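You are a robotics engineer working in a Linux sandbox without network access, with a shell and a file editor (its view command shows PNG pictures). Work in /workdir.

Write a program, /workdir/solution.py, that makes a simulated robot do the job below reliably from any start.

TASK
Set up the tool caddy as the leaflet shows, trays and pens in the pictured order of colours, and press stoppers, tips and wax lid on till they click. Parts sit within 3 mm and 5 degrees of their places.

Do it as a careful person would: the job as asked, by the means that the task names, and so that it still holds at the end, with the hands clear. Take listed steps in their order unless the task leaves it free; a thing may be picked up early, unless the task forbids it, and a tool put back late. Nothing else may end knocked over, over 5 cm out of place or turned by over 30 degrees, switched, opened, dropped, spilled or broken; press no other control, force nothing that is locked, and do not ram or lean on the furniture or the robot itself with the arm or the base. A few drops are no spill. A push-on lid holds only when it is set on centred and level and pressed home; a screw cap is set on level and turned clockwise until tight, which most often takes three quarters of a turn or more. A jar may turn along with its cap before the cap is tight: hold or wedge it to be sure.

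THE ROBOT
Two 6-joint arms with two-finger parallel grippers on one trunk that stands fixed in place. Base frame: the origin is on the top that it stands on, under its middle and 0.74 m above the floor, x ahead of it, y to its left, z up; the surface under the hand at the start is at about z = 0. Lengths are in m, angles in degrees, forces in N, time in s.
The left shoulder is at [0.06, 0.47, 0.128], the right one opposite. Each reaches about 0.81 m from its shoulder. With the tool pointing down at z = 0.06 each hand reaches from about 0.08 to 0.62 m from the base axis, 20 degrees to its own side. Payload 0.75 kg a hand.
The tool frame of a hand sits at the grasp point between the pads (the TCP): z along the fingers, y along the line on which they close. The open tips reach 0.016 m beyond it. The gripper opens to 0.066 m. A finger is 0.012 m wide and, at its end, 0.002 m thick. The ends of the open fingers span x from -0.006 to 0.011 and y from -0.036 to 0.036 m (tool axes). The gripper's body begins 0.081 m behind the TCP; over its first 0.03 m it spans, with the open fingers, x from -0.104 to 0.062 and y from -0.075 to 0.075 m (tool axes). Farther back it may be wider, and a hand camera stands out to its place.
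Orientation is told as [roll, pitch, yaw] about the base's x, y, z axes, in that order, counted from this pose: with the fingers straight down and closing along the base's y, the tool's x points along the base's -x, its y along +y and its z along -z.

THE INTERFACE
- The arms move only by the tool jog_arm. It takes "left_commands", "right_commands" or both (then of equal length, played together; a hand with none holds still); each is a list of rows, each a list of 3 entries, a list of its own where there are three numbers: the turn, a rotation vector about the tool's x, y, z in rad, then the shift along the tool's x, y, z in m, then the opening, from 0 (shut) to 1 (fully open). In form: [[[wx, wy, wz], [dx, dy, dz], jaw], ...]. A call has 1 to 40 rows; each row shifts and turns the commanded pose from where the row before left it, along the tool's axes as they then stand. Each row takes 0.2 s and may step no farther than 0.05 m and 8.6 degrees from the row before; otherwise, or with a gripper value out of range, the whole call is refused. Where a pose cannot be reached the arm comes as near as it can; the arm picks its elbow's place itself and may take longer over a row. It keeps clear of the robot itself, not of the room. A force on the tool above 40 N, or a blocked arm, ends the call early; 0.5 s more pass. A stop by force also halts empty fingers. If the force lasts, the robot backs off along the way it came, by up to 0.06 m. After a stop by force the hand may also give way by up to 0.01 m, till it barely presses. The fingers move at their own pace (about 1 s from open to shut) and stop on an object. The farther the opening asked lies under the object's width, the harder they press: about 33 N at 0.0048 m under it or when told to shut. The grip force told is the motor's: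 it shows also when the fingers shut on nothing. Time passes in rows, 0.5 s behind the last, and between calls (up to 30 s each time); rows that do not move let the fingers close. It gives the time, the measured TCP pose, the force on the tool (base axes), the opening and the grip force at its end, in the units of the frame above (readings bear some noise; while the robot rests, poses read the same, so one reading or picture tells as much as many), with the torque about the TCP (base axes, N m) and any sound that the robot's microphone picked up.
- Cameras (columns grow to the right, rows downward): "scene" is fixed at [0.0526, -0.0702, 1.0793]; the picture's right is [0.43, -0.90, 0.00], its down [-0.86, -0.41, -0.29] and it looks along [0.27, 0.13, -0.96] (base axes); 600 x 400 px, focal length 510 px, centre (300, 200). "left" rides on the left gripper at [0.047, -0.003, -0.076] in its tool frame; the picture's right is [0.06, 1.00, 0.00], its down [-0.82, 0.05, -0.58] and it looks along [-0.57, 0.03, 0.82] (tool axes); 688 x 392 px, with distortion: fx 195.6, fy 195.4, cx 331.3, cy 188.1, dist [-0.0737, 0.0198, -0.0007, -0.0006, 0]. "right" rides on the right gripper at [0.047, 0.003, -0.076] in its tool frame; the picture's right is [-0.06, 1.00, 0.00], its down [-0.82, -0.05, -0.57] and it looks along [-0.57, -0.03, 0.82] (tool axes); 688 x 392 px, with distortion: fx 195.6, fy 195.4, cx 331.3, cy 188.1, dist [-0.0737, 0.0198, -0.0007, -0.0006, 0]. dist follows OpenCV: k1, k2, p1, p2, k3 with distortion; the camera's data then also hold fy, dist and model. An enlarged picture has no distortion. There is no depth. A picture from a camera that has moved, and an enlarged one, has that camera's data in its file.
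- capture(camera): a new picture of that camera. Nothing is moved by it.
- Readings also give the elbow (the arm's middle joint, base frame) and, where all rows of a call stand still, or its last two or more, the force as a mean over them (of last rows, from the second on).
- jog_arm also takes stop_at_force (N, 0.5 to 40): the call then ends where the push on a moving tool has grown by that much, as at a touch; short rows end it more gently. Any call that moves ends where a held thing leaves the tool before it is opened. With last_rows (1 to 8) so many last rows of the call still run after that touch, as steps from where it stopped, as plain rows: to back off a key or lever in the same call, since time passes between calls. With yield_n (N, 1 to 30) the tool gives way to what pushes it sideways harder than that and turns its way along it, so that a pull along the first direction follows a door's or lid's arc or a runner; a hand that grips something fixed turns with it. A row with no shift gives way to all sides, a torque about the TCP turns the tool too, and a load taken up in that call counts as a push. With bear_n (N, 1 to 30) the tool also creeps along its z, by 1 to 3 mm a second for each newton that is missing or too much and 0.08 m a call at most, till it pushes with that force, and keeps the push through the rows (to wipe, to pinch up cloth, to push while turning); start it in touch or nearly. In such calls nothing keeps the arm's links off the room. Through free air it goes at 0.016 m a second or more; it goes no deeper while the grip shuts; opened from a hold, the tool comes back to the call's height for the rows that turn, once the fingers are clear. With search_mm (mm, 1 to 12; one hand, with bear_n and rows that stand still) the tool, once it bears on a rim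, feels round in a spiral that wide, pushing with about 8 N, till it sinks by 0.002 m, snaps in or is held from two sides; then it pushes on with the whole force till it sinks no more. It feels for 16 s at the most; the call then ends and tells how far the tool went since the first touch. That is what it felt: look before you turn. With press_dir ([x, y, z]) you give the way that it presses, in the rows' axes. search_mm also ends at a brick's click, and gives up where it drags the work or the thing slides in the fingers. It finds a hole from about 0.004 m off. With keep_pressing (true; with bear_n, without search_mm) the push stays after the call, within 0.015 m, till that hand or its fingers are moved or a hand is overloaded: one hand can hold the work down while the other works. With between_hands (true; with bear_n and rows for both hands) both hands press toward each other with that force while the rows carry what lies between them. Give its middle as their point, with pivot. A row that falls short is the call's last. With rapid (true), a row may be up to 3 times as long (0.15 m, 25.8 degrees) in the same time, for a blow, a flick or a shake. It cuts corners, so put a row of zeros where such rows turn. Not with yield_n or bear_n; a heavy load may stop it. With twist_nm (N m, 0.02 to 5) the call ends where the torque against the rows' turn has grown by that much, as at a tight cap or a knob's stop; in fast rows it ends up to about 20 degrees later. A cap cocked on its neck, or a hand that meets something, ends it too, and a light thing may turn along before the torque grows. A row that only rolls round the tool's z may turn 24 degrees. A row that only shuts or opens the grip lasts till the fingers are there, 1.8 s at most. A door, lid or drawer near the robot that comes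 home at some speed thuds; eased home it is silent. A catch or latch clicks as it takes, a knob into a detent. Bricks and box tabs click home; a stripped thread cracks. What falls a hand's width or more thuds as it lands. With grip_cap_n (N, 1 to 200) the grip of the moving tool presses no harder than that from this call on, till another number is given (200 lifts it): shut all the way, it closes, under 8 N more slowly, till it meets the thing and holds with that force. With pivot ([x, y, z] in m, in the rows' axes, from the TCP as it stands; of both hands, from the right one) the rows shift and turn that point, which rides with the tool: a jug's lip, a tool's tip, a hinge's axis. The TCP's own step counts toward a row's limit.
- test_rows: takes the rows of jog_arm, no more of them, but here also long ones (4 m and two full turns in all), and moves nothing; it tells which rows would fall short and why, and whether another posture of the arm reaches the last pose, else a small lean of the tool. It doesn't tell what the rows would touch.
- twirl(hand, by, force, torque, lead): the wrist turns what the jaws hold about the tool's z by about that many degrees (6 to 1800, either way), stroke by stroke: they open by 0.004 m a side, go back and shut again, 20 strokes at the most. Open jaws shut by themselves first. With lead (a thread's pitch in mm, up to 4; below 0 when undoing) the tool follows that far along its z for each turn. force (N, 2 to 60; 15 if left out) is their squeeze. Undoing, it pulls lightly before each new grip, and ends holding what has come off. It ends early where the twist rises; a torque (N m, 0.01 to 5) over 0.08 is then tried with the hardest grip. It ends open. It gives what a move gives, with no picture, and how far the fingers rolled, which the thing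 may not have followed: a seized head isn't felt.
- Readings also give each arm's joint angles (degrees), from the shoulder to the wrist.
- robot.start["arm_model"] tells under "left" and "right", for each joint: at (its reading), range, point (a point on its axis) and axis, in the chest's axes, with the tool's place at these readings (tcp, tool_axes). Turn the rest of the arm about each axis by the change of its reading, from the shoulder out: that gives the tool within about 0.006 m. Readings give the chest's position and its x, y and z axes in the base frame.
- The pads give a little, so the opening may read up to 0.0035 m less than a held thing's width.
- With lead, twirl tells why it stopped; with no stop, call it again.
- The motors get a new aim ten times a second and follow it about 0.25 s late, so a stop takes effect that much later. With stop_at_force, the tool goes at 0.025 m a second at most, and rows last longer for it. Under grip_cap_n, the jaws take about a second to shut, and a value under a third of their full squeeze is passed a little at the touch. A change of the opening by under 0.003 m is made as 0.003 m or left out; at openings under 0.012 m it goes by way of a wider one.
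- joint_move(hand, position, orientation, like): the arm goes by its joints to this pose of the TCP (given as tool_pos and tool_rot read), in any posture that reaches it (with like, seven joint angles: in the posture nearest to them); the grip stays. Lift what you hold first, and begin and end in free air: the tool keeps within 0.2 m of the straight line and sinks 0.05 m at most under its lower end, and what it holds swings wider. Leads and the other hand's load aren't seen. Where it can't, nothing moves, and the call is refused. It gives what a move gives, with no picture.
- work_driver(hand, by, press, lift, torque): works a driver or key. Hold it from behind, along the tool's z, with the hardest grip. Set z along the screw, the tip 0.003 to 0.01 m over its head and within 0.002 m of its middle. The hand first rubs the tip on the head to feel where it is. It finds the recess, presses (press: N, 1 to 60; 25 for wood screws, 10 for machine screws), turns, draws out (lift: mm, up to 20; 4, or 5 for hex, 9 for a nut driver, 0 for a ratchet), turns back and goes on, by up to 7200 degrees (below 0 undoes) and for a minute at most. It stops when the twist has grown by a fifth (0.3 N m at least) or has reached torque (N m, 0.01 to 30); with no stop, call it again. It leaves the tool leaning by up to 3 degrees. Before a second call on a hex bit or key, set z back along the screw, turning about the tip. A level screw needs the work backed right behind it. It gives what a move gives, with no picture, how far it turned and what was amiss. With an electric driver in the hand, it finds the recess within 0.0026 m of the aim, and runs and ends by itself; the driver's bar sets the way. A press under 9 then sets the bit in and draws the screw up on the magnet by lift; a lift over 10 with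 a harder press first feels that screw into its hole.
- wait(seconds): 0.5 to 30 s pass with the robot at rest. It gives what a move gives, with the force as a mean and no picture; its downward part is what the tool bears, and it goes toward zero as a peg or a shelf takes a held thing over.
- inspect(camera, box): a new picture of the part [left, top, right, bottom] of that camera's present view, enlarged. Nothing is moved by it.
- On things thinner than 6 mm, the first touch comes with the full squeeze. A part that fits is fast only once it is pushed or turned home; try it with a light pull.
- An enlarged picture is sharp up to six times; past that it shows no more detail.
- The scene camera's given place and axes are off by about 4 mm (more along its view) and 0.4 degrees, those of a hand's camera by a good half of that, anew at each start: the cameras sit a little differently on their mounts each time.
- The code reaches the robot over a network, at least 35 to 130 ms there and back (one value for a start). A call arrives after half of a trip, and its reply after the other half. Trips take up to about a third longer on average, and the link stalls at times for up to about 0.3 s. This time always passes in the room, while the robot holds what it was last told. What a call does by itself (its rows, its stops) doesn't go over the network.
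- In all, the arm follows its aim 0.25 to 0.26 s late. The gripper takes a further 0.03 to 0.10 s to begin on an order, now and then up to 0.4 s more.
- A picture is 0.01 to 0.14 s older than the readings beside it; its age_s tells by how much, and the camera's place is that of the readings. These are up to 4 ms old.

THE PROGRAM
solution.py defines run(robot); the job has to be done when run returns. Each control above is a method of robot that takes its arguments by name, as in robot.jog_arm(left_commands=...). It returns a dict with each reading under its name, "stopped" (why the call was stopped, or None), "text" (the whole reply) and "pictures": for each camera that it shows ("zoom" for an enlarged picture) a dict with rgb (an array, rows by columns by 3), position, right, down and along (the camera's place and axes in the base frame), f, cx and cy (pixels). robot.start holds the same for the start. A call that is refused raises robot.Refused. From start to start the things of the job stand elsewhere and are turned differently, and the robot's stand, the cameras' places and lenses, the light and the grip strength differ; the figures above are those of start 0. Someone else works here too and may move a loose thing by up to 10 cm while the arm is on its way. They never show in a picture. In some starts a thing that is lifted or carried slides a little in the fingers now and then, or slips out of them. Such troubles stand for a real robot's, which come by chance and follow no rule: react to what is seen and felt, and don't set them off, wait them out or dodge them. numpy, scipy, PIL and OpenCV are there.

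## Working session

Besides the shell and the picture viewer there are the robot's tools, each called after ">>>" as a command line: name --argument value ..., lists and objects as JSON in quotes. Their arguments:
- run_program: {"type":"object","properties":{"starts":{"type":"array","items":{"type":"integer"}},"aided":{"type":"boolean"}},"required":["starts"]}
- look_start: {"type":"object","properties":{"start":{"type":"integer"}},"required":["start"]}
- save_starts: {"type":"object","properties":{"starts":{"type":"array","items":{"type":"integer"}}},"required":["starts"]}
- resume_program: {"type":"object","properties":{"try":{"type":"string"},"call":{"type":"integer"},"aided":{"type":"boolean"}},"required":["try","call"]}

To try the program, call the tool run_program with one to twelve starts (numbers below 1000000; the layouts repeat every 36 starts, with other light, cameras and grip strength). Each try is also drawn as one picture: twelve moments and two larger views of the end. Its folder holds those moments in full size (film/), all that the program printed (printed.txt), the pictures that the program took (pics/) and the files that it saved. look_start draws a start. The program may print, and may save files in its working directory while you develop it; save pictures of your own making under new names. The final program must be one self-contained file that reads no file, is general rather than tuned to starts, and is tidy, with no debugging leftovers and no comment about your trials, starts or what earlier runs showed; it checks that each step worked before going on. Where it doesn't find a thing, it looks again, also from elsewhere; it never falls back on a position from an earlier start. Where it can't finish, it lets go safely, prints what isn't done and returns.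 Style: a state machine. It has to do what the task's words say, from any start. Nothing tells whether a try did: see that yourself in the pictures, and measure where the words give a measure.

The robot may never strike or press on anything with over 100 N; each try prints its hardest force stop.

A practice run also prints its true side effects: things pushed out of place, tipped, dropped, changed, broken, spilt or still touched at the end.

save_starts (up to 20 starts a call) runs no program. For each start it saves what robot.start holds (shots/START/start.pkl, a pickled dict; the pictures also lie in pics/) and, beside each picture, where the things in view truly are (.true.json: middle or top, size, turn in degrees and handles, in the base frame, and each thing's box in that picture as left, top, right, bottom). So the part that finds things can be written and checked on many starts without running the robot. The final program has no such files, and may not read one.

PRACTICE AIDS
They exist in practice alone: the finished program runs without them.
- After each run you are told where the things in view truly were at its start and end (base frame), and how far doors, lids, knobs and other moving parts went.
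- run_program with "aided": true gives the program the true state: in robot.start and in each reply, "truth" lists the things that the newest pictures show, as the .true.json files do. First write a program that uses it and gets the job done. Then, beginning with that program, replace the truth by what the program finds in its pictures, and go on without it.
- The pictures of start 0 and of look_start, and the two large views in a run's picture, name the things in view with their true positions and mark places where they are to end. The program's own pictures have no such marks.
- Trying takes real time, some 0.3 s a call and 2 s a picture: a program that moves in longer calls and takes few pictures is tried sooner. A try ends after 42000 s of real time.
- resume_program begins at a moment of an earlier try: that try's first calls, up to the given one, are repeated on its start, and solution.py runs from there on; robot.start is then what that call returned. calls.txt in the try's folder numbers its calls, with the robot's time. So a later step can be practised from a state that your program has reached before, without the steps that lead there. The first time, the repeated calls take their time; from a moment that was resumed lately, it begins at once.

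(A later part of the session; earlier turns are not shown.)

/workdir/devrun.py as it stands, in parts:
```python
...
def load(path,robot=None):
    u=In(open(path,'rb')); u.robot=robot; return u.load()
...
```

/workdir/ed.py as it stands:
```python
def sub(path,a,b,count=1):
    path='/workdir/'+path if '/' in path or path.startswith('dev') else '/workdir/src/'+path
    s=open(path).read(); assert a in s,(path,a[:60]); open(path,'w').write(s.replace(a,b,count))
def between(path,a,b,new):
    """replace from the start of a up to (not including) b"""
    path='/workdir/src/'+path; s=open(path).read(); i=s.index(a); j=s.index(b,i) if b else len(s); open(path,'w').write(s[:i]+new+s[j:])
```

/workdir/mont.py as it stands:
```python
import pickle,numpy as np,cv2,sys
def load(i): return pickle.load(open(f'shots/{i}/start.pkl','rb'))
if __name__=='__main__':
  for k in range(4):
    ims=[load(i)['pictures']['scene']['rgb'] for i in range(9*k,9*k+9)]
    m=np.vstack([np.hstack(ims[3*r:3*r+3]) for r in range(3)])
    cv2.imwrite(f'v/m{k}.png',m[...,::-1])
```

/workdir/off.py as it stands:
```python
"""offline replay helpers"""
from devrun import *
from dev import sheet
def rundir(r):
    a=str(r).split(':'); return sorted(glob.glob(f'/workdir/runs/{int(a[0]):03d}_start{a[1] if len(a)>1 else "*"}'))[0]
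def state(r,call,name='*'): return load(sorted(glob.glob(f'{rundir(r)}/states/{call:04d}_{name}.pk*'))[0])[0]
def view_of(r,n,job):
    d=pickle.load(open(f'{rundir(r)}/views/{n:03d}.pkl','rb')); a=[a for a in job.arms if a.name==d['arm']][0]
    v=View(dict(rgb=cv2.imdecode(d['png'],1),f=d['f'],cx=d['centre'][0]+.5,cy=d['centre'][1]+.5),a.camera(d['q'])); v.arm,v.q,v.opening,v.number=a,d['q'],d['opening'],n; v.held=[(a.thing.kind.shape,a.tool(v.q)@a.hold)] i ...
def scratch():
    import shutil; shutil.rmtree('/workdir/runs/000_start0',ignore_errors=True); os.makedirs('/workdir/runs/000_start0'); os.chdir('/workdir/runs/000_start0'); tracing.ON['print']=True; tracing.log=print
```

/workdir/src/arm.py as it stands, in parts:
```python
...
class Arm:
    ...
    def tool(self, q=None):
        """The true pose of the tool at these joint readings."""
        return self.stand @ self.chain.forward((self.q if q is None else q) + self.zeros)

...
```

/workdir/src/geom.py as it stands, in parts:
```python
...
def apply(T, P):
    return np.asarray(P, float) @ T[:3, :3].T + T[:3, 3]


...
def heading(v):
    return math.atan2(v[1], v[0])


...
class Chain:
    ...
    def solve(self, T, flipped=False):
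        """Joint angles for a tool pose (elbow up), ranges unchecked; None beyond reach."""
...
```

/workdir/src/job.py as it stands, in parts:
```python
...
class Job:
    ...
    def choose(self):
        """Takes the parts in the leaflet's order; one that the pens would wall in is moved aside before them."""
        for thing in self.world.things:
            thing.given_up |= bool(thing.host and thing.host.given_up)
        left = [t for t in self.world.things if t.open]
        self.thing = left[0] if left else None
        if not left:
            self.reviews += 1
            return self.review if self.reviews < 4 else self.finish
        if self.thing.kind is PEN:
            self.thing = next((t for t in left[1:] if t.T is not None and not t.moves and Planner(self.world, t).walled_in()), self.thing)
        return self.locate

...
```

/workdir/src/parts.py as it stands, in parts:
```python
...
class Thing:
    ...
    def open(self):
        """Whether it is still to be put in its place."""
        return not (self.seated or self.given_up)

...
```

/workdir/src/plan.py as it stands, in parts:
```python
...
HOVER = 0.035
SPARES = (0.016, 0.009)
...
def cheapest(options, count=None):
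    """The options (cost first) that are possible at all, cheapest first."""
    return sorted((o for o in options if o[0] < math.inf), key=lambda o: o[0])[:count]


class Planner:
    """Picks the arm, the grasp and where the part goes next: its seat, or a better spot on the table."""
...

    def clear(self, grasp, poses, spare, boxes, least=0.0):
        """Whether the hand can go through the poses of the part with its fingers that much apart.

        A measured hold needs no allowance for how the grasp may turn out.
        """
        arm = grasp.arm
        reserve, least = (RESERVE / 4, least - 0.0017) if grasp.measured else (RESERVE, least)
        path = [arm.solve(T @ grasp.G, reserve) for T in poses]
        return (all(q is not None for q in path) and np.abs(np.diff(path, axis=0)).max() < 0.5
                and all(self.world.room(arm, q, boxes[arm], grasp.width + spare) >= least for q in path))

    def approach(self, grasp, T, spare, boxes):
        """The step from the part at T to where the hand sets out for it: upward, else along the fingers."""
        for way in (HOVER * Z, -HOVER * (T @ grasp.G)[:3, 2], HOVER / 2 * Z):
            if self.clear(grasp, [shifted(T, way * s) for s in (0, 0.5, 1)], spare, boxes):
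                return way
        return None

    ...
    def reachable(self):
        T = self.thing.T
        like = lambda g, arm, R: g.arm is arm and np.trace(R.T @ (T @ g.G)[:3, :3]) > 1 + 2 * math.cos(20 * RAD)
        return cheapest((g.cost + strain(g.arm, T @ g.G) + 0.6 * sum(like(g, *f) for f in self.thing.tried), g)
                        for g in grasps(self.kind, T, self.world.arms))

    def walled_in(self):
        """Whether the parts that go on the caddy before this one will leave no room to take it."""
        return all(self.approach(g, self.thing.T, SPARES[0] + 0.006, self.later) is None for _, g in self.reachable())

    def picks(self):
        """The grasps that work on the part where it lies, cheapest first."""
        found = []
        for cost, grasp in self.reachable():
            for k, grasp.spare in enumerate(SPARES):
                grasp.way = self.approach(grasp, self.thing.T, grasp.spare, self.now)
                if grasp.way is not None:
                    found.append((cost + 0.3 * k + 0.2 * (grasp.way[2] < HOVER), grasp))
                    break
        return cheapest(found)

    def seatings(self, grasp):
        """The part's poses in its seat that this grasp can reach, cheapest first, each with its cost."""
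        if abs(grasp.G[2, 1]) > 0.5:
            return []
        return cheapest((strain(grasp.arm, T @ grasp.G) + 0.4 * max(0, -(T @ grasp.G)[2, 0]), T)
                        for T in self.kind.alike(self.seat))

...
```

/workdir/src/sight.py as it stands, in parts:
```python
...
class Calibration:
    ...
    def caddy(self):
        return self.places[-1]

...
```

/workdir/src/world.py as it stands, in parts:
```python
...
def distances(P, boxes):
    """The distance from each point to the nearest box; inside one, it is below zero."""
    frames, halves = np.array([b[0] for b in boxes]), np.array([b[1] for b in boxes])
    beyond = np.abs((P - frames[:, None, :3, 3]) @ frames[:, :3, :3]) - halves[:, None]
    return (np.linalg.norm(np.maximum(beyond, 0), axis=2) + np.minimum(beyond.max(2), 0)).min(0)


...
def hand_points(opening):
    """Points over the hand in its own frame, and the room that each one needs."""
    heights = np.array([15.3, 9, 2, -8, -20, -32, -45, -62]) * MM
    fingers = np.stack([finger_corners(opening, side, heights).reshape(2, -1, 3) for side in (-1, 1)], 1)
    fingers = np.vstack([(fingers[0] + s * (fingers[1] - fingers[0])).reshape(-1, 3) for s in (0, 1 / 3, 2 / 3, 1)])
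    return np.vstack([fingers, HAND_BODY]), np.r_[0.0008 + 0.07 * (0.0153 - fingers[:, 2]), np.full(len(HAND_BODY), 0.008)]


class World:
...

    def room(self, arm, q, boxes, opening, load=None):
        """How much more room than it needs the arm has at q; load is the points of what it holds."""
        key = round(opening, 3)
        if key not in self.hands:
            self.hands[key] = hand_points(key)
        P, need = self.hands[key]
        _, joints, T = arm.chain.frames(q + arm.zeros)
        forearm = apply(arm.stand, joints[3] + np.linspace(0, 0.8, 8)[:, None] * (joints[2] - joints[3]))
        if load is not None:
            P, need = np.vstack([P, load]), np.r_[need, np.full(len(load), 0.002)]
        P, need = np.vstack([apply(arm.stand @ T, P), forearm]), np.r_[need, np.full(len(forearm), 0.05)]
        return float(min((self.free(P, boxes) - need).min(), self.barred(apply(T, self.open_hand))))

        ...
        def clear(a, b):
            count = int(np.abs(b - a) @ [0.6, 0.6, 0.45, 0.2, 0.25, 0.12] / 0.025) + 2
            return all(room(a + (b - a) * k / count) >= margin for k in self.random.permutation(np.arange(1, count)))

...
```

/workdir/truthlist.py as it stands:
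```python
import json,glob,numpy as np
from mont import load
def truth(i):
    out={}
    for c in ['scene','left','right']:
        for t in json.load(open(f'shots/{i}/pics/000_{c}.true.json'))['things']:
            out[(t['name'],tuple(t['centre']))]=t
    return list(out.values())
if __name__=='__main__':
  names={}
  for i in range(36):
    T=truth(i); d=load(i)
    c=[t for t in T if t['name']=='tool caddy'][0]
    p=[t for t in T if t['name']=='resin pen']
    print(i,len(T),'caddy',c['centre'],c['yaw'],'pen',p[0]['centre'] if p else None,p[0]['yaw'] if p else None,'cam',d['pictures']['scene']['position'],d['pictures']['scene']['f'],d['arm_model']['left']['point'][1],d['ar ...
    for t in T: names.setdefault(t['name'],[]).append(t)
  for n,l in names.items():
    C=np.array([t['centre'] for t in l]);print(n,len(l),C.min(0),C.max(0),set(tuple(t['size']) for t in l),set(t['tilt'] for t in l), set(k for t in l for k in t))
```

```bash
cd /workdir; cat > t33.py <<'EOF'
from off import *
import glob,os
r='32:26'
names=sorted(os.listdir(rundir(r)+'/states'))
print([n for n in names if 'choose' in n])
job=state(r,626,'plan'); th=job.thing; P=Planner(job.world,th); print(r,th.middle*1000,heading(th.T[:3,2])/RAD, th.T[:3,2], job.world.caddy[:3,3], heading(job.world.caddy[:3,0])/RAD)
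print('picks',len(P.picks()),'reach',len(P.reachable()))
for cost,g in P.reachable():
    q=g.arm.solve(th.T@g.G); 
    boxes=P.now[g.arm]; Pn,need=hand_points(g.width+0.009); W=apply(g.arm.tool(q),Pn)
    d=[(distances(W,[b])-need).min() for b in boxes]
    print(g.arm.name,round(cost,2),(th.T@g.G)[:3,2],round(job.world.room(g.arm,q,boxes,g.width+0.009)*1000,1),'box',np.argmin(d),boxes[np.argmin(d)][0][:3,3],round(min(d)*1000,1),'table',round((W[:,2]-need).min()*1000,1), P.approach(g,th.T,0.009,P.now))
EOF
python t33.py | cut -c1-220; grep -n "choose\|locate\|plan left\|plan right" runs/032_start26/trace.txt | sed -n 1,200p | grep -A3 -B3 "pen" | head -70
```

```text
['0071_choose.pkl', '0101_choose.pkl', '0127_choose.pkl', '0155_choose.pkl', '0183_choose.pkl', '0200_choose.pkl', '0227_choose.pkl', '0254_choose.pkl', '0283_choose.pkl', '0298_choose.pkl', '0303_choose.pkl', '0325_choo
32:26 [441.7007 -44.594    7.5247] 176.55937755833475 [-0.9982  0.06    0.0056] [ 0.3262 -0.0197  0.0002] -90.11306886053411
picks 0 reach 61
right 0.02 [ 0.1303 -0.0078 -0.9914] -11.9 box 50 [ 0.3846 -0.0439  0.0682] -11.9 table 4.6 None
right 0.03 [ 0.1303 -0.0078 -0.9914] -8.7 box 50 [ 0.3846 -0.0439  0.0682] -8.7 table 4.6 None
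right 0.07 [ 0.2584 -0.0155 -0.9659] -12.2 box 50 [ 0.3846 -0.0439  0.0682] -12.2 table 4.0 None
right 0.07 [ 0.2584 -0.0155 -0.9659] -12.2 box 50 [ 0.3846 -0.0439  0.0682] -12.2 table 4.0 None
right 0.14 [ 0. -0. -1.] -4.6 box 50 [ 0.3846 -0.0439  0.0682] -4.6 table 5.2 None
right 0.15 [ 0.382  -0.023  -0.9239] -12.7 box 49 [0.3838 0.0162 0.0684] -12.7 table 3.4 None
right 0.15 [ 0.382  -0.023  -0.9239] -13.6 box 49 [0.3838 0.0162 0.0684] -13.6 table 3.4 None
right 0.25 [ 0. -0. -1.] -9.6 box 50 [ 0.3846 -0.0439  0.0682] -9.6 table 5.2 None
right 0.27 [ 0.4991 -0.03   -0.866 ] -13.3 box 49 [0.3838 0.0162 0.0684] -13.3 table 2.9 None
right 0.27 [ 0.4991 -0.03   -0.866 ] -12.6 box 49 [0.3838 0.0162 0.0684] -12.6 table 2.9 None
right 0.43 [ 0.6077 -0.0365 -0.7934] -12.3 box 50 [ 0.3846 -0.0439  0.0682] -12.3 table 2.5 None
right 0.43 [ 0.6077 -0.0365 -0.7934] -13.7 box 49 [0.3838 0.0162 0.0684] -13.7 table 2.5 None
left 0.45 [ 0.6077 -0.0365 -0.7934] -13.7 box 49 [0.3838 0.0162 0.0684] -13.7 table 2.5 None
left 0.47 [ 0.6077 -0.0365 -0.7934] -12.3 box 50 [ 0.3846 -0.0439  0.0682] -12.3 table 2.5 None
left 0.49 [ 0.4991 -0.03   -0.866 ] -12.6 box 49 [0.3838 0.0162 0.0684] -12.6 table 2.9 None
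left 0.6 [ 0.4991 -0.03   -0.866 ] -13.3 box 49 [0.3838 0.0162 0.0684] -13.3 table 2.9 None
left 0.62 [ 0.7058 -0.0424 -0.7071] -12.3 box 49 [0.3838 0.0162 0.0684] -12.3 table 2.1 None
right 0.62 [ 0.7058 -0.0424 -0.7071] -12.3 box 49 [0.3838 0.0162 0.0684] -12.3 table 2.1 None
left 0.62 [ 0.7058 -0.0424 -0.7071] -16.1 box 21 [0.3828 0.0192 0.0174] -16.1 table 2.1 None
right 0.62 [ 0.7058 -0.0424 -0.7071] -16.1 box 21 [0.3828 0.0192 0.0174] -16.1 table 2.1 None
right 0.62 [ 0.0023  0.1306 -0.9914] -12.4 box 50 [ 0.3846 -0.0439  0.0682] -12.4 table 4.5 None
right 0.62 [ 0.0023  0.1306 -0.9914] -10.1 box 50 [ 0.3846 -0.0439  0.0682] -10.1 table 4.5 None
right 0.67 [ 0.0102  0.2587 -0.9659] -11.7 box 50 [ 0.3846 -0.0439  0.0682] -11.7 table 3.9 None
right 0.67 [ 0.0102  0.2587 -0.9659] -13.9 box 50 [ 0.3846 -0.0439  0.0682] -13.9 table 3.9 None
right 0.69 [-0.0056  0.0003 -1.    ] -7.5 box 50 [ 0.3846 -0.0439  0.0682] -7.5 table 5.1 None
right 0.75 [ 0.0178  0.3823 -0.9239] -8.4 box 50 [ 0.3846 -0.0439  0.0682] -8.4 table 3.3 None
right 0.75 [ 0.0178  0.3823 -0.9239] -5.2 box 21 [0.3828 0.0192 0.0174] -5.2 table 3.3 None
right 0.8 [-0.0056  0.0003 -1.    ] -13.1 box 50 [ 0.3846 -0.0439  0.0682] -13.1 table 5.1 None
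left 0.84 [ 0.7919 -0.0476 -0.6088] -16.1 box 21 [0.3828 0.0192 0.0174] -16.1 table 1.8 None
right 0.84 [ 0.7919 -0.0476 -0.6088] -16.1 box 21 [0.3828 0.0192 0.0174] -16.1 table 1.8 None
left 0.84 [ 0.7919 -0.0476 -0.6088] -22.0 box 21 [0.3828 0.0192 0.0174] -22.0 table -14.6 None
right 0.84 [ 0.7919 -0.0476 -0.6088] -22.0 box 21 [0.3828 0.0192 0.0174] -22.0 table -14.6 None
right 0.87 [ 0.0252  0.4994 -0.866 ] -6.3 box 21 [0.3828 0.0192 0.0174] -6.3 table 2.8 None
right 0.87 [ 0.0252  0.4994 -0.866 ] -4.5 box 21 [0.3828 0.0192 0.0174] -4.5 table 2.8 None
left 0.88 [-0.0348 -0.4988 -0.866 ] -11.5 box 49 [0.3838 0.0162 0.0684] -11.5 table 2.8 None
left 0.9 [-0.0348 -0.4988 -0.866 ] -9.4 box 49 [0.3838 0.0162 0.0684] -9.4 table 2.8 None
right 0.92 [-0.1303  0.0078 -0.9914] 3.3 box 50 [ 0.3846 -0.0439  0.0682] 3.3 table 4.6 None
left 1.0 [-0.0281 -0.3817 -0.9239] -11.4 box 49 [0.3838 0.0162 0.0684] -11.4 table 3.3 None
right 1.03 [ 0.0321  0.6079 -0.7933] -4.8 box 21 [0.3828 0.0192 0.0174] -4.8 table 2.4 None
right 1.03 [ 0.0321  0.6079 -0.7933] -8.6 box 47 [ 0.3832 -0.1149  0.0325] -8.6 table 2.4 None
left 1.03 [-0.041  -0.6074 -0.7933] -11.4 box 49 [0.3838 0.0162 0.0684] -11.4 table 2.4 None
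left 1.03 [-0.041  -0.6074 -0.7933] -11.3 box 49 [0.3838 0.0162 0.0684] -11.3 table 2.4 None
left 1.1 [ 0.8645 -0.052  -0.5   ] -19.9 box 21 [0.3828 0.0192 0.0174] -19.9 table -4.2 None
right 1.1 [ 0.8645 -0.052  -0.5   ] -19.9 box 21 [0.3828 0.0192 0.0174] -19.9 table -4.2 None
left 1.1 [ 0.8645 -0.052  -0.5   ] -35.6 box 21 [0.3828 0.0192 0.0174] -18.8 table -35.6 None
right 1.1 [ 0.8645 -0.052  -0.5   ] -35.6 box 21 [0.3828 0.0192 0.0174] -18.8 table -35.6 None
left 1.13 [ 0.382  -0.023  -0.9239] -13.6 box 49 [0.3838 0.0162 0.0684] -13.6 table 3.4 None
left 1.18 [-0.0281 -0.3817 -0.9239] -11.6 box 49 [0.3838 0.0162 0.0684] -11.6 table 3.3 None
left 1.22 [-0.0464 -0.7056 -0.7071] -15.8 box 16 [0.6417 0.0146 0.0942] -15.8 table 2.0 None
left 1.22 [-0.0464 -0.7056 -0.7071] -12.9 box 16 [0.6417 0.0146 0.0942] -12.9 table 2.0 None
right 1.22 [ 0.0385  0.7061 -0.7071] -8.7 box 47 [ 0.3832 -0.1149  0.0325] -8.7 table 2.0 None
right 1.22 [ 0.0385  0.7061 -0.7071] -11.9 box 46 [ 0.3837 -0.1153  0.0225] -11.9 table 2.0 None
right 1.44 [ 0.0442  0.7921 -0.6088] -10.5 box 46 [ 0.3837 -0.1153  0.0225] -10.5 table 1.7 None
left 1.44 [-0.051  -0.7917 -0.6088] -22.0 box 16 [0.6417 0.0146 0.0942] -22.0 table -14.7 None
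left 1.44 [-0.051  -0.7917 -0.6088] -18.7 box 16 [0.6417 0.0146 0.0942] -18.7 table 1.7 None
right 1.44 [ 0.0442  0.7921 -0.6088] -14.7 box 46 [ 0.3837 -0.1153  0.0225] -10.6 table -14.7 None
right 1.62 [-0.0134 -0.13   -0.9914] -11.8 box 50 [ 0.3846 -0.0439  0.0682] -11.8 table 4.5 None
right 1.7 [ 0.0492  0.8646 -0.5   ] -13.4 box 46 [ 0.3837 -0.1153  0.0225] -13.4 table -4.3 None
left 1.7 [-0.0548 -0.8643 -0.5   ] -35.7 box 16 [0.6417 0.0146 0.0942] -28.3 table -35.7 None
left 1.7 [-0.0548 -0.8643 -0.5   ] -24.9 box 16 [0.6417 0.0146 0.0942] -24.9 table -4.3 None
right 1.7 [ 0.0492  0.8646 -0.5   ] -35.7 box 16 [0.6417 0.0146 0.0942] -15.5 table -35.7 None
397:[375 t=605 cpu=61] locate lid of the wax pot
401:    . plan right True 35.00 [-0.0 0.0 -1.0] [0.0 -0.0 -1.0]
435:[405 t=643 cpu=63] choose 
436:[405 t=643 cpu=63] locate purple pen
440:    . plan right True 13.80 [-0.7 -0.0 -0.7] [0.7 0.0 -0.7]
465:[431 t=686 cpu=66] choose 
466:[431 t=686 cpu=66] locate orange pen
470:    . plan right True 13.80 [-0.7 -0.0 -0.7] [0.7 0.0 -0.7]
495:[457 t=725 cpu=68] choose 
496:[457 t=725 cpu=68] locate teal pen
500:    . plan right True 13.80 [-0.7 0.0 -0.7] [0.7 -0.0 -0.7]
526:[483 t=767 cpu=70] choose 
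527:[483 t=767 cpu=70] locate tip of the purple pen
531:    . plan right False 14.00 [-0.0 0.0 -1.0] [0.0 0.0 -1.0]
544:[502 t=798 cpu=73] choose 
545:[502 t=798 cpu=73] locate tip of the purple pen
549:    . plan right False 14.00 [0.6 -0.0 -0.8] [-0.8 -0.0 -0.6]
560:[519 t=827 cpu=77] choose 
561:[519 t=827 cpu=77] locate tip of the purple pen
565:    . plan left True 14.00 [0.0 0.0 -1.0] [0.0 -0.0 -1.0]
609:[562 t=892 cpu=81] choose 
610:[562 t=892 cpu=81] locate tip of the orange pen
614:    . plan right False 14.00 [0.1 0.0 -1.0] [0.1 0.0 -1.0]
623:[578 t=917 cpu=83] choose 
624:[578 t=917 cpu=83] locate tip of the orange pen
628:    . plan right False 14.00 [-0.7 0.0 -0.7] [0.7 0.0 -0.7]
639:[594 t=944 cpu=88] choose 
640:[594 t=944 cpu=88] locate tip of the orange pen
644:    . plan left True 14.00 [0.3 0.0 -1.0] [0.3 0.0 -1.0]
675:[623 t=992 cpu=92] choose 
676:[623 t=992 cpu=92] locate tip of the teal pen
680:    SETBACK tip of the teal pen no grasp takes it to its place at choose:205 < plan:96 call 626
682:[626 t=999 cpu=94] choose 
683:[626 t=999 cpu=94] locate tip of the teal pen
687:    SETBACK tip of the teal pen no grasp takes it to its place at choose:205 < plan:96 call 628
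689:[628 t=1002 cpu=96] choose 
690:[628 t=1002 cpu=96] locate tip of the teal pen
694:    SETBACK tip of the teal pen no grasp takes it to its place at choose:205 < plan:96 call 630
696:[630 t=1005 cpu=97] choose 
697:[630 t=1005 cpu=97] locate tip of the teal pen
701:    SETBACK tip of the teal pen no grasp takes it to its place at choose:205 < plan:96 call 632
703:[632 t=1008 cpu=99] choose 
704:[632 t=1008 cpu=99] locate tip of the teal pen
708:    SETBACK tip of the teal pen no grasp takes it to its place at choose:205 < plan:96 call 634
710:[634 t=1012 cpu=101] choose 
711:[634 t=1012 cpu=101] locate tip of the teal pen
715:    SETBACK tip of the teal pen no grasp takes it to its place at choose:205 < plan:96 call 636
717:[636 t=1014 cpu=103] choose 
718:[636 t=1014 cpu=103] locate tip of the teal pen
722:    SETBACK tip of the teal pen no grasp takes it to its place at choose:205 < plan:96 call 638
```

```bash
cd /workdir; cat > t34.py <<'EOF'
from off import *
r='32:26'
for c in (405,431,457):
    job=state(r,c,'choose'); th=job.world.things[-1]; P=Planner(job.world,th); print(c,th.name,th.middle*1000,heading(th.T[:3,2])/RAD, th.T[:3,2], th.moves, job.world.caddy[:3,3])
    print('walled',P.walled_in())
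    for cost,g in P.reachable():
        w=P.approach(g,th.T,SPARES[0]+0.006,P.later)
        if w is not None: print(g.arm.name,round(cost,2),(th.T@g.G)[:3,2],(th.T@g.G)[:3,1],w)
    for t in job.world.things[-3:]: print(t.name,t.middle*1000,t.T[:3,2])
EOF
python t34.py | cut -c1-220; cat src/parts.py | sed -n 1,203p
```

```text
405 tip of the teal pen [441.1864 -43.2387   7.2039] 173.74134821325757 [-0.9931  0.1089  0.0431] 0 [ 0.3269 -0.0211 -0.0007]
walled False
right 0.87 [-0.1297  0.0142 -0.9914] [-0.109 -0.994  0.   ] [0.     0.     0.0175]
tip of the purple pen [ 485.2526 -247.1138    6.9742] [0.1926 0.9812 0.0104]
tip of the orange pen [ 221.1916 -434.4087    7.03  ] [-0.9861 -0.1506  0.0704]
tip of the teal pen [441.1864 -43.2387   7.2039] [-0.9931  0.1089  0.0431]
431 tip of the teal pen [441.1864 -43.2387   7.2039] 173.74134821325757 [-0.9931  0.1089  0.0431] 0 [ 0.3262 -0.0201  0.0003]
walled False
right 0.87 [-0.1297  0.0142 -0.9914] [-0.109 -0.994  0.   ] [0.     0.     0.0175]
tip of the purple pen [ 485.2526 -247.1138    6.9742] [0.1926 0.9812 0.0104]
tip of the orange pen [ 221.1916 -434.4087    7.03  ] [-0.9861 -0.1506  0.0704]
tip of the teal pen [441.1864 -43.2387   7.2039] [-0.9931  0.1089  0.0431]
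457 tip of the teal pen [441.1864 -43.2387   7.2039] 173.74134821325757 [-0.9931  0.1089  0.0431] 0 [ 0.3261 -0.0202  0.    ]
walled False
right 0.87 [-0.1297  0.0142 -0.9914] [-0.109 -0.994  0.   ] [0.     0.     0.0175]
tip of the purple pen [ 485.2526 -247.1138    6.9742] [0.1926 0.9812 0.0104]
tip of the orange pen [ 221.1916 -434.4087    7.03  ] [-0.9861 -0.1506  0.0704]
tip of the teal pen [441.1864 -43.2387   7.2039] [-0.9931  0.1089  0.0431]
from fit import *

# ---------------------------------------------------- the things of the job

MM = 0.001
POCKET_FLOOR = 0.012
TRAY_SEATS = [pose(None, [x * MM, -0.026, POCKET_FLOOR]) for x in (-96, -32, 32, 96)]
PEN_SEATS = [pose(None, [x * MM, 0.058, POCKET_FLOOR]) for x in (-96, -36, 24)]
POT_SEAT = pose(None, [0.096, 0.058, POCKET_FLOOR])
STOPPER_SEAT = pose(None, [0, 0.0371, 0.003])
LID_SEAT = pose(None, [0, 0, 0.015])
TIP_SEAT = pose(None, [0, 0, 0.104])
PEN_REST_FLOOR = 0.012
# The rest's rails and plate: from and to where along a pen that lies on it, and their height.
PEN_REST = [(0.011, 0.023, 0.021), (0.081, 0.093, 0.021), (0.011, 0.093, 0.006)]


def caddy_shape():
    shape = Shape().prism(rectangle(-132, 132, -83, 83) * MM, 0, 0.018, weights=[0.5, 1], caps=(False, False))
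    shape.prism(rectangle(-132, 54, 30, 83) * MM, 0.018, 0.034, weights=[0.5, 1], ends=(Z, Z))
    pocket = mirrored([[23.15, -46.6], [23.15, 12.25], [10.9, 46.65]]) * MM
    for seat in TRAY_SEATS:
        shape.hollow(pocket + seat[:2, 3], POCKET_FLOOR, 0.018)
    for seat in PEN_SEATS:
        shape.hollow(circle(0.00735, seat[:2, 3]), POCKET_FLOOR, 0.034, curved=True, sides=0, weights=[0, 1])
    return shape.hollow(circle(0.01755, POT_SEAT[:2, 3]), POCKET_FLOOR, 0.018, curved=True, sides=0)


def tray_shape():
    base = mirrored([[22.6, -46], [22.6, 12], [10.5, 46]]) * MM
    wall = mirrored([[22.6, -46], [22.6, 12], [10.55, 28.1], [10.55, 46], [6.05, 46], [6.05, 42.6],
                     [8.45, 42.6], [8.45, 31.7], [6.05, 31.7], [6.05, 29.35], [8.45, 29.35],
                     [8.46, 27.4], [20.5, 11.4], [20.5, -43.8]]) * MM
    shape = Shape().prism(base, 0, 0.002, weights=[0.6, 0.3], sides=0, caps=(True, False))
    return shape.prism(wall, 0.002, 0.017, weights=[0.3, 1], sides=0.5, ends=(Z, Z), caps=(False, False))


def stopper_shape():
    rings = [(6.8, 3.7, 0), (8.1, 5, 2.05), (8.1, 5, 27), (7.15, 4, 28)]
    return Shape().loft([level(rectangle(-x, x, -y, y), z) * MM for x, y, z in rings])


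def tip_shape():
    shape = Shape().turned(np.array([(3.1, 1.2), (4.56, 0), (7, 0), (7, 13.06), (4.96, 16.04)]) * MM,
                           weights=[1, 1, 1, 0.5, 1])
    return shape.prism(rectangle(-5.34, 5.34, -1.45, 1.45) * MM, 0.01604, 0.0258, weights=[0, 1])


def pot_shape():
    profile = np.array([(17, 0), (17, 15), (14.1, 15.01), (14.1, 21), (12.9, 21.01)]) * MM
    return Shape().turned(profile, weights=[1, 1, 0.01, 1, 1])


def lid_shape():
    profile = np.array([(0.5, 9), (14.4, 8.99), (14.41, 0), (17.3, 0), (17.3, 9.6), (16.3, 11)]) * MM
    return Shape().turned(profile, weights=[0, 0, 1, 1, 1, 1], sides=np.array([[0], [0], [0], [1], [1]]))


def pen_shape():
    shape = Shape().turned(np.array([(5, 0), (6.9, 2), (6.9, 98), (5.7, 104)]) * MM, weights=[1, -1, -1, 1])
    return shape.turned(np.array([(2.85, 104), (2.85, 109.5), (2.2, 111.2), (1, 112)]) * MM, weights=[0, -3, -3, -3], sides=3)


ROUND = 24
ANY_WAY = range(0, 360, 12)
UPRIGHT, UPSIDE_DOWN, ON_Y, ON_X = np.eye(3), rx(180 * RAD), rx(90 * RAD), ry(90 * RAD)


class Kind:
    """A sort of thing.

    turns: how many of its turns about z look alike; sink: how far it goes into its seat;
    slack: how far off it may be aimed; lowest: the least height of the fingers over its foot;
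    grips: (closing axis, point, width, cost), where no axis means any across z;
    rests: (orientation, floor, headings to try), the usual one first;
    twins: poses that look much like its own; face: the points whose outline has its colour.
    """

    def __init__(self, name, shape, colours, turns, sink=0.0, slack=0.001, lowest=0.002, clicks=False,
                 grips=(), rests=(), twins=(), face=None):
        self.name, self.shape, self.colours, self.turns = name, shape, colours, turns
        self.sink, self.slack, self.lowest, self.clicks = sink, slack, lowest, clicks
        self.grips, self.rests, self.twins = grips, rests, twins
        self.group = [(shape, np.eye(4))]
        low, high = shape.vertices.min(0), shape.vertices.max(0)
        self.middle, self.half = (low + high) / 2, (high - low) / 2
        self.corners = box_points(low, high, 1.0)
        self.hull = np.unique(shape.vertices, axis=0)
        self.face = self.hull if face is None else face
        self.skin = np.vstack([self.hull[::1 + len(self.hull) // 60],
                               box_points(low * 0.7, high * [0.7, 0.7, 1], 0.012)])

    def resting(self, R, middle, floor=0.0):
        """The pose with this orientation that has its middle over a point and rests at floor."""
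        T = pose(R, np.r_[middle[:2], 0] - R @ self.middle)
        return shifted(T, Z * (floor - apply(T, self.hull)[:, 2].min()))

    def alike(self, T):
        """The poses that can't be told from T."""
        return [T @ pose(rz(2 * math.pi * k / self.turns)) for k in range(self.turns)]

    def nearest(self, T, other):
        return min(self.alike(T), key=lambda A: -np.trace(A[:3, :3].T @ other[:3, :3]))

    def levelled(self, R):
        """The nearest orientation in which it stays when it is put down."""
        ups = [T[:3, :3] @ rest[2] for T in self.alike(np.eye(4)) for rest, _, _ in self.rests]
        if any(axis is None for axis, *_ in self.grips):
            ups.append(unit(R[2] * [1, 1, 0]))
        up = R @ max(ups, key=lambda up: up @ R[2])
        return rot(unit(np.cross(up, Z)) * math.acos(min(1.0, up[2]))) @ R

    def stands(self, R):
        return self.levelled(R)[2] @ R[2] > 0.95


def box_points(low, high, spacing):
    """Points over the surface of a box, its corners included."""
    axes = [np.linspace(a, b, math.ceil((b - a) / spacing) + 1) for a, b in zip(low, high)]
    grid = np.stack(np.meshgrid(*axes), -1).reshape(-1, 3)
    return grid[(np.isclose(grid, low) | np.isclose(grid, high)).any(1)]


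CADDY = Kind("caddy", caddy_shape(), ["wood"], 1)
TRAY = Kind("tray", tray_shape(), ["green", "white", "pink", "blue"], 1, sink=0.006, lowest=0.0085,
            grips=[(X, (0, -0.012, 0.008), 0.0452, 0), (X, (0, 0.037, 0.008), 0.0211, 0.8),
                   (Y, (0, -0.0449, 0.008), 0.0022, 1.2)],
            rests=[(R, 0.0, ANY_WAY) for R in (UPRIGHT, UPSIDE_DOWN, ON_Y, ON_X, ON_X.T)])
STOPPER = Kind("stopper", stopper_shape(), ["yellow"] * 4, 2, sink=0.014, slack=0.0006, clicks=True,
               grips=[(X, (0, 0, 0.0225), 0.0162, 0), (Y, (0, 0, 0.0225), 0.01, 0.2), (Z, (0, 0, 0.014), 0.028, 0.4)],
               rests=[(R, 0.0, ANY_WAY) for R in (ON_Y, ON_X, UPRIGHT)] + [(UPSIDE_DOWN, 0.0, [])],
               twins=[pose(ry(math.pi), [0, 0, 0.028])])
POT = Kind("wax pot", pot_shape(), ["wax"], ROUND, sink=0.006, slack=0.0008, lowest=0.008,
           grips=[(None, (0, 0, 0.008), 0.034, 0)], face=level(circle(0.0129, count=16), 0.021),
           rests=[(UPRIGHT, 0.0, [0]), (UPSIDE_DOWN, 0.0, [0]), (ON_Y, 0.0, ANY_WAY)])
LID = Kind("lid", lid_shape(), ["red"], ROUND, sink=0.006, slack=0.0005, lowest=0.003, clicks=True,
           grips=[(None, (0, 0, 0.005), 0.035, 0)],
           rests=[(UPRIGHT, 0.0, [0]), (UPSIDE_DOWN, 0.0, [0]), (ON_Y, 0.0, ANY_WAY)])
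PEN = Kind("pen", pen_shape(), ["purple", "orange", "teal"], ROUND, sink=0.022,
           grips=[(None, (0, 0, z), 0.0138, cost) for z, cost in ((0.058, 0), (0.046, 0.2), (0.072, 0.3))],
           rests=[(ON_Y, floor, range(0, 360, 6)) for floor in (PEN_REST_FLOOR, 0.0)],
           twins=[pose(ry(math.pi), [0, 0, 0.104])],
           face=np.vstack([level(circle(0.0069, count=12), z) for z in (0.001, 0.103)]))
TIP = Kind("tip", tip_shape(), ["white"] * 3, 2, sink=0.008, clicks=True,
           grips=[(None, (0, 0, 0.0075), 0.014, 0), (Z, (0, 0, 0.0129), 0.0258, 0.6)],
           rests=[(ON_X, 0.0, ANY_WAY), (UPRIGHT, 0.0, ANY_WAY)],
           twins=[pose(rz(a * RAD)) for a in range(30, 180, 30)])


class Thing:
    """One part: where it is (None if not known), and its seat on the caddy or on its host."""

    def __init__(self, kind, colour, seat, host=None):
        self.kind, self.colour, self.seat, self.host = kind, colour, seat, host
        self.T = None
        self.seated = self.clicked = self.given_up = False
        self.setbacks = self.moves = self.turns = 0
        self.tried = []

    @property
    def open(self):
        """Whether it is still to be put in its place."""
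        return not (self.seated or self.given_up)

    @property
    def name(self):
        if self.host:
            return f"{self.kind.name} of the {self.host.name}"
        return f"{self.colour} {self.kind.name}" if len(self.kind.colours) > 1 else self.kind.name

    @property
    def middle(self):
        return apply(self.T, self.kind.middle)

    def block(self, T):
        """The part at a pose as an obstacle: the pose of its box's middle and half its size."""
        return T @ pose(None, self.kind.middle), self.kind.half + 0.002 * (not self.seated)

    def corners(self, grow=0.0):
        return apply(self.T, self.kind.corners + grow * np.sign(self.kind.corners - self.kind.middle))


# ------------------------------------------------------------------ the hand

FINGER_END = np.array([0.0037, 0, 0.0153])
# Sections of a finger: z, the span in x, and its inner and outer face beyond the opening.
FINGER = np.array([(15.3, -1.3, 8.7, -0.2, 1.4), (-20, -14.3, 15.5, 3.4, 17.8),
                   (-45, -29, 29, 6, 28), (-80, -24, 24, 8, 28)]) * MM
HAND_BOXES = np.array([[(-25, -78, -104), (25, 78, -80)], [(25, -14, -104), (61, 14, -78)],
                       [(-47, -35, -200), (27, 35, -104)], [(-106, -27, -148), (-47, 27, -106)]]) * MM


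def finger_shapes(opening):
    """Both fingers as one shape."""
    shape = Shape()
    for side in (-1, 1):
        shape.loft(finger_corners(opening, side).reshape(4, -1, 3)[[0, 1, 3, 2]].transpose(1, 0, 2))
    return shape


def finger_corners(opening, side, heights=FINGER[:, 0]):
    x0, x1, inner, outer = (np.interp(-heights, -FINGER[:, 0], FINGER[:, k]) for k in range(1, 5))
    return np.vstack([np.c_[x, side * (opening / 2 + y), heights] for x in (x0, x1) for y in (inner, outer)])
```

```bash
cd /workdir; cat ed.py; cat > e1.py <<'EOF'
from ed import *
sub('world.py','''    def room(self, arm, q, boxes, opening, load=None):
        """How much more room than it needs the arm has at q; load is the points of what it holds."""''','''    def room(self, arm, q, boxes, opening, load=None, care=1.0):
        """How much more room than care times its need the arm has at q; load is the points of what it holds."""''')
sub('world.py','''np.r_[need, np.full(len(forearm), 0.05)]''','''np.r_[care * need, np.full(len(forearm), 0.05)]''')
sub('plan.py','''    def clear(self, grasp, poses, spare, boxes, least=0.0):''','''    def clear(self, grasp, poses, spare, boxes, least=0.0, care=1.0):''')
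sub('plan.py','''grasp.width + spare) >= least for q in path))''','''grasp.width + spare, care=care) >= least for q in path))''')
sub('plan.py','''    def approach(self, grasp, T, spare, boxes):''','''    def approach(self, grasp, T, spare, boxes, care=1.0):''')
sub('plan.py','''for s in (0, 0.5, 1)], spare, boxes):''','''for s in (0, 0.5, 1)], spare, boxes, care=care):''')
between('plan.py','    def walled_in(self):','    def seatings(self, grasp):','''    def walled_in(self):
        """Whether the parts that go on the caddy before this one will leave hardly any room to take it."""
        roomy = (g for _, g in self.reachable() if self.approach(g, self.thing.T, SPARES[0] + 0.006, self.later, 1.7) is not None)
        return len(list(itertools.islice(roomy, 3))) < 3

    def picks(self):
        """The grasps that work on the part where it lies, cheapest first; tight ones only if there are no others."""
        found = []
        for care in (1.0, 0.6, 0.3):
            for cost, grasp in () if found else self.reachable():
                for k, grasp.spare in enumerate(SPARES):
                    grasp.way = self.approach(grasp, self.thing.T, grasp.spare, self.now, care)
                    if grasp.way is not None:
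                        found.append((cost + 0.3 * k + 0.2 * (grasp.way[2] < HOVER), grasp))
                        break
        return cheapest(found)

''')
sub('job.py','''        if self.thing.kind is PEN:
''','''        if self.thing.kind in (PEN, TIP):
''')
EOF
python e1.py; head -20 src/geom.py; cat src/tracing.py; cat t7.py
```

```text
def sub(path,a,b,count=1):
    path='/workdir/'+path if '/' in path or path.startswith('dev') else '/workdir/src/'+path
    s=open(path).read(); assert a in s,(path,a[:60]); open(path,'w').write(s.replace(a,b,count))
def between(path,a,b,new):
    """replace from the start of a up to (not including) b"""
    path='/workdir/src/'+path; s=open(path).read(); i=s.index(a); j=s.index(b,i) if b else len(s); open(path,'w').write(s[:i]+new+s[j:])
import itertools
import math

import cv2
import numpy as np
from tracing import *

# ---------------------------------------------------------------- geometry

RAD = math.pi / 180
X, Y, Z = np.eye(3)
TOOL_DOWN = np.diag([-1.0, 1.0, -1.0])


def unit(v):
    v = np.asarray(v, float)
    return v / (np.linalg.norm(v) + 1e-12)


def rot(w):
"""dev only: lines that start with 'trace' are removed by the build"""
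import numpy as np, cv2, os, pickle
ON={'print':False,'views':[], 'n':0}
def fmt(a):
    if isinstance(a,np.ndarray): return '['+' '.join(f'{x:.1f}' for x in a.ravel())+']'
    if isinstance(a,(float,np.floating)): return f'{a:.2f}'
    return str(a)
def trace(*a):
    if ON['print']: log('    .',*[fmt(x) for x in a])
def log(*a):
    with open('trace.txt','a') as f: print(*a,file=f)
def trace_sound(r):
    for l in r['text'].split('\n'):
        if not l.startswith(('t:','left_','right_','chest','left joints','right joints','stops so far')): trace('>>',l[:200])
def trace_view(v):
    ON['n']+=1; v.number=ON['n']
    if ON['print']:
        os.makedirs('views',exist_ok=True)
        pickle.dump(dict(png=cv2.imencode('.png',v.rgb)[1],f=v.f,centre=v.centre,q=v.q,opening=v.opening,arm=v.arm.name),open(f'views/{v.number:03d}.pkl','wb'))
def trace_fit(tag,view,fit,T0=None):
    if not ON['print']: return
    im=view.rgb.copy()
    for t in fit.traces:
        if t.view is view:
            uv,_=t.lines(fit.T); w=t.match(fit.T,1.0)[1]/t.weight
            for p,x in zip(uv,w): cv2.circle(im,(int(p[0]*4),int(p[1]*4)),4,(0,255,0) if x>0.4 else (255,0,255),-1,cv2.LINE_AA,2)
    os.makedirs('fits',exist_ok=True); name=f"{view.number:03d}_{tag.replace(' ','-')}"
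    cv2.putText(im,f'{name} {fit.score:.2f}',(4,16),0,0.55,(255,255,0),1); cv2.imwrite(f'fits/{name}.jpg',im[...,::-1])
    d=''
    if T0 is not None:
        d=fmt((fit.T[:3,3]-T0[:3,3])*1000)+fmt(np.degrees(cv2.Rodrigues(fit.T[:3,:3]@T0[:3,:3].T)[0]))
    trace('fit',name,fit.score,d)

def trace_move(arm,start,goal,free):
    if ON['print']:
        with open('moves.pkl','ab') as f: pickle.dump((arm.name,start,goal,arm.q,arm.aim,arm.bias.copy(),arm.play(arm.q),free),f)

def trace_call(*a): pass
# offline check of the planner on all layouts from the truth
from dev import *
from plan import *
from mont import load
from truthlist import truth
import time
leaf=pickle.load(open('leaf.pkl','rb'))
class R: pass
def setup(i):
    r=R(); r.start=load(i); arms=[Arm(r,'left'),Arm(r,'right')]; w=World(arms); tr=truth(i)
    c=[t for t in tr if t['name']=='tool caddy'][0]; w.caddy=pose(rz(c['yaw']*RAD),c['centre'][:2]+[0])
    w.leaflet=pose(rz(heading(leaf[i][:3,0])+math.pi/2)@SHEET_LEAN,[leaf[i][0,3],leaf[i][1,3],0.004]); w.middle=w.caddy[1,3]; w.clutter=np.ones((450,237),np.float32)
    for kind,name,R0,fl in ((TRAY,'spouted tray',np.eye(3),0),(STOPPER,'spout stopper',rx(90*RAD),0),(POT,'wax pot',np.eye(3),0),(LID,'wax pot lid',np.eye(3),0),(PEN,'resin pen',rx(90*RAD),0.012),(TIP,'placer tip',ry(90*RAD),0)):
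        for k,t in enumerate([t for t in tr if t['name']==name]):
            th=Thing(kind,kind.colours[k],None); w.things.append(th); w.put(th,kind.resting(rz(t['yaw']*RAD)@R0,np.array(t['centre']),fl))
            th.seat={TRAY:lambda:TRAY_SEATS[k],STOPPER:lambda:TRAY_SEATS[k]@STOPPER_SEAT,POT:lambda:POT_SEAT,LID:lambda:POT_SEAT@LID_SEAT,PEN:lambda:PEN_SEATS[k],TIP:lambda:PEN_SEATS[k]@TIP_SEAT}[kind]()
    return w
tilt=lambda T:round(math.degrees(math.acos(min(1,-T[2,2])))*(1 if T[2,0]>=0 else -1))
def do(w,th,most=4):
    s=th.kind.name[:2]+':'
    for n in range(most):
        P=Planner(w,th)
        try: g,T,final=P.choose(P.picks())
        except Setback: return s+'FAIL'
        s+=g.arm.name[0].upper()+(f'<{g.width*1000:.0f}>' if g.cost>0.35 else '')+('' if g.way[2]==HOVER else '~')+('' if g.spare>0.01 else '!')+(f'{tilt(th.T@g.G)}/{tilt(T@g.G)}' if tilt(th.T@g.G) or tilt(T@g.G) else '')+('' if final else '>' if abs(T[2,:3]@th.T[2,:3])>.9 else '^>'); th.T=T
        if final: break
    return s
if __name__=='__main__':
  for i in map(int,sys.argv[1:]):
    w=setup(i); out=[]; t0=time.time()
    for th in w.things:
        if th.kind is PEN:
            out+=['ASIDE '+do(w,t,1) for t in w.things if t.open and t is not th and Planner(w,t).walled_in()]
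        s=do(w,th)
        th.T=w.caddy@th.seat; th.seated=True; out+=[s] if any(c in s for c in 'F<~!^') or s.count('>')>1 else ['+' if '>' in s else '.']
    print(i,*out,round(time.time()-t0),flush=True)
```

```bash
cd /workdir; sed -i 's/if th.kind is PEN:$/if th.kind in (PEN,TIP):/; s/if t.open and t is not th and Planner(w,t).walled_in()\]/if t.open and t is not th and not t.moves and Planner(w,t).walled_in()]/; s/th.T=T$/th.T=T; th.moves+=1/' t7.py; (timeout 560 python t7.py $(seq 0 17) > a.txt 2>&1 &) ; timeout 560 python t7.py $(seq 18 35) > b.txt 2>&1; sleep 5; cat a.txt b.txt | cut -c1-230
```

```text
0 . . . . . + + + . . . . . . . 8
1 . tr:L<21>-15/-15 . . . . . + . + . + . . . 9
2 . . tr:FAIL . . . . + . . ASIDE ti:R-23/-23> . . . . . 9
3 . . . . st:FAIL + + + . . . . + . . 7
4 . . . tr:R<2>23/23 . + . + . . + . . + . 8
5 . . . . + + . . . . . . + + + 10
6 . . . . . . . + . . . . + + + 9
7 . . tr:L<2>-30/-30 . . . . . . . . . + . + 7
8 . . . tr:R<21>8/8 + . + . . ASIDE ti:R23/23> . . . . . . 9
9 . . . . . . st:R!-45/45 + . + . . . . . 8
10 . . . . + . . . . + . . . . . 8
11 . . . . . . st:L<28>>L-45/45 . . ASIDE ti:L> . . . . . . 8
12 . . . . . . + + . + . . . . . 10
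13 . tr:L<2> tr:L<21>-30/-30>R tr:L<2>23/23 . . . + . + . . . . . 11
14 . . . . + . . + . . . . . . . 9
15 . . . . . + + . . . . . . ti:R!-45/45 + 9
16 . . . . . . . + . + . . . . . 9
17 . . . tr:L<2> . + st:R!-45/45 st:R45/-45^>L . . ASIDE ti:FAIL . ASIDE ti:FAIL . ASIDE ti:FAIL . ASIDE ti:FAIL + ti:FAIL 19
18 . . . . . . . . . + . + ti:R<26>8/8>R-52/38 . + 11
19 . . . . . . . + . . . . . . . 7
20 . . . tr:L<2>15/15 + . . + . + . . . . . 10
21 . . . . . . . + . . . . . . . 6
22 . . . tr:L<2>15/15 . . . . . + . + . . . 9
23 . . . . . + . . . + . . . . + 8
24 . . . . . . . + . + . . . . . 8
25 . . tr:L<2> . . + + . . . . . . + . 7
26 . . . tr:L<2>15/15 . . . + . ASIDE ti:R8/8> . . . . + + 9
27 . . . tr:L<2>15/15 . . + . . . . . . . . 6
28 . . . + st:R!30/-60 + . + . + . . . . . 12
29 + . . . . . st:L<28>>L-45/45 . . ASIDE ti:R<26>-8/-8> . . . + . + 11
30 tr:L-15/-15>L>L<2>45/45 . . . + + . + . ASIDE ti:FAIL . ASIDE ti:FAIL . ASIDE ti:FAIL . ASIDE ti:FAIL + ASIDE ti:FAIL . ti:FAIL 22
31 . . . tr:L<2>15/15 . . + . . . . . + . . 8
32 tr:FAIL . . . . . + st:L<28>15/15>L-45/45 . . . . . . . 9
33 . . . + . st:R~>R-45/45 + + . + + + . . . 16
34 . . . . . . + . . . . . . . . 7
35 . . . tr:L<2>15/15 st:R!-38/53 . st:L!>L-45/45 . . . . . . . . 7
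```

```bash
cd /workdir; cat > t35.py <<'EOF'
from off import *
import pickle
W={}
for d in sorted(glob.glob('/workdir/runs/03[12]_start*')):
    s=int(d.split('start')[1]); f=sorted(glob.glob(d+'/states/*_choose.pkl'))[0]; job=load(f)[0]; W[s]=job.world.wall
    print(s,round(job.world.wall,3),round(apply(job.world.leaflet,SHEET[1]*Y)[0],3),end=' | ')
pickle.dump(W,open('walls.pkl','wb'))
EOF
python t35.py; sed -i 's/w.middle=w.caddy\[1,3\];/w.middle=w.caddy[1,3]; w.wall=pickle.load(open("walls.pkl","rb")).get(i,0.70);/' t7.py; python t7.py 2 3 17 30 32 33 35
```

```text
10 0.733 0.658 | 11 0.742 0.658 | 12 0.742 0.673 | 14 0.695 0.611 | 15 0.749 0.68 | 16 0.745 0.676 | 17 0.743 0.665 | 18 0.745 0.688 | 19 0.744 0.66 | 20 0.739 0.676 | 8 0.699 0.606 | 9 0.752 0.677 | 18 0.748 0.688 | 21 0.697 0.619 | 22 0.74 0.674 | 23 0.743 0.68 | 24 0.742 0.67 | 25 0.742 0.658 | 26 0.738 0.645 | 27 0.746 0.677 | 28 0.695 0.62 | 30 0.748 0.664 | 31 0.747 0.672 | 32 0.745 0.667 | 2 . . tr:L<2>-60/-60>L15/15 . . . . + . . ASIDE ti:R15/15> . . . + . 10
3 . . . . st:L<28>-53/-53>L-45/45 + + + . . . . + . . 7
17 . . . tr:L<2> . + st:R!-45/45 st:R45/-45^>L . . . . . + . 12
30 tr:L>L>L<2>45/45 . . . + + . + . . . . + . . 14
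32 . . . . . . + st:L<28>15/15>L-45/45 . . . . . . . 7
33 . . . + . st:R~>R-45/45 + + . + + + . . . 15
35 . . . tr:L<2>15/15 st:R!-38/53 . st:L!>L-45/45 . . . . . . . . 6
```

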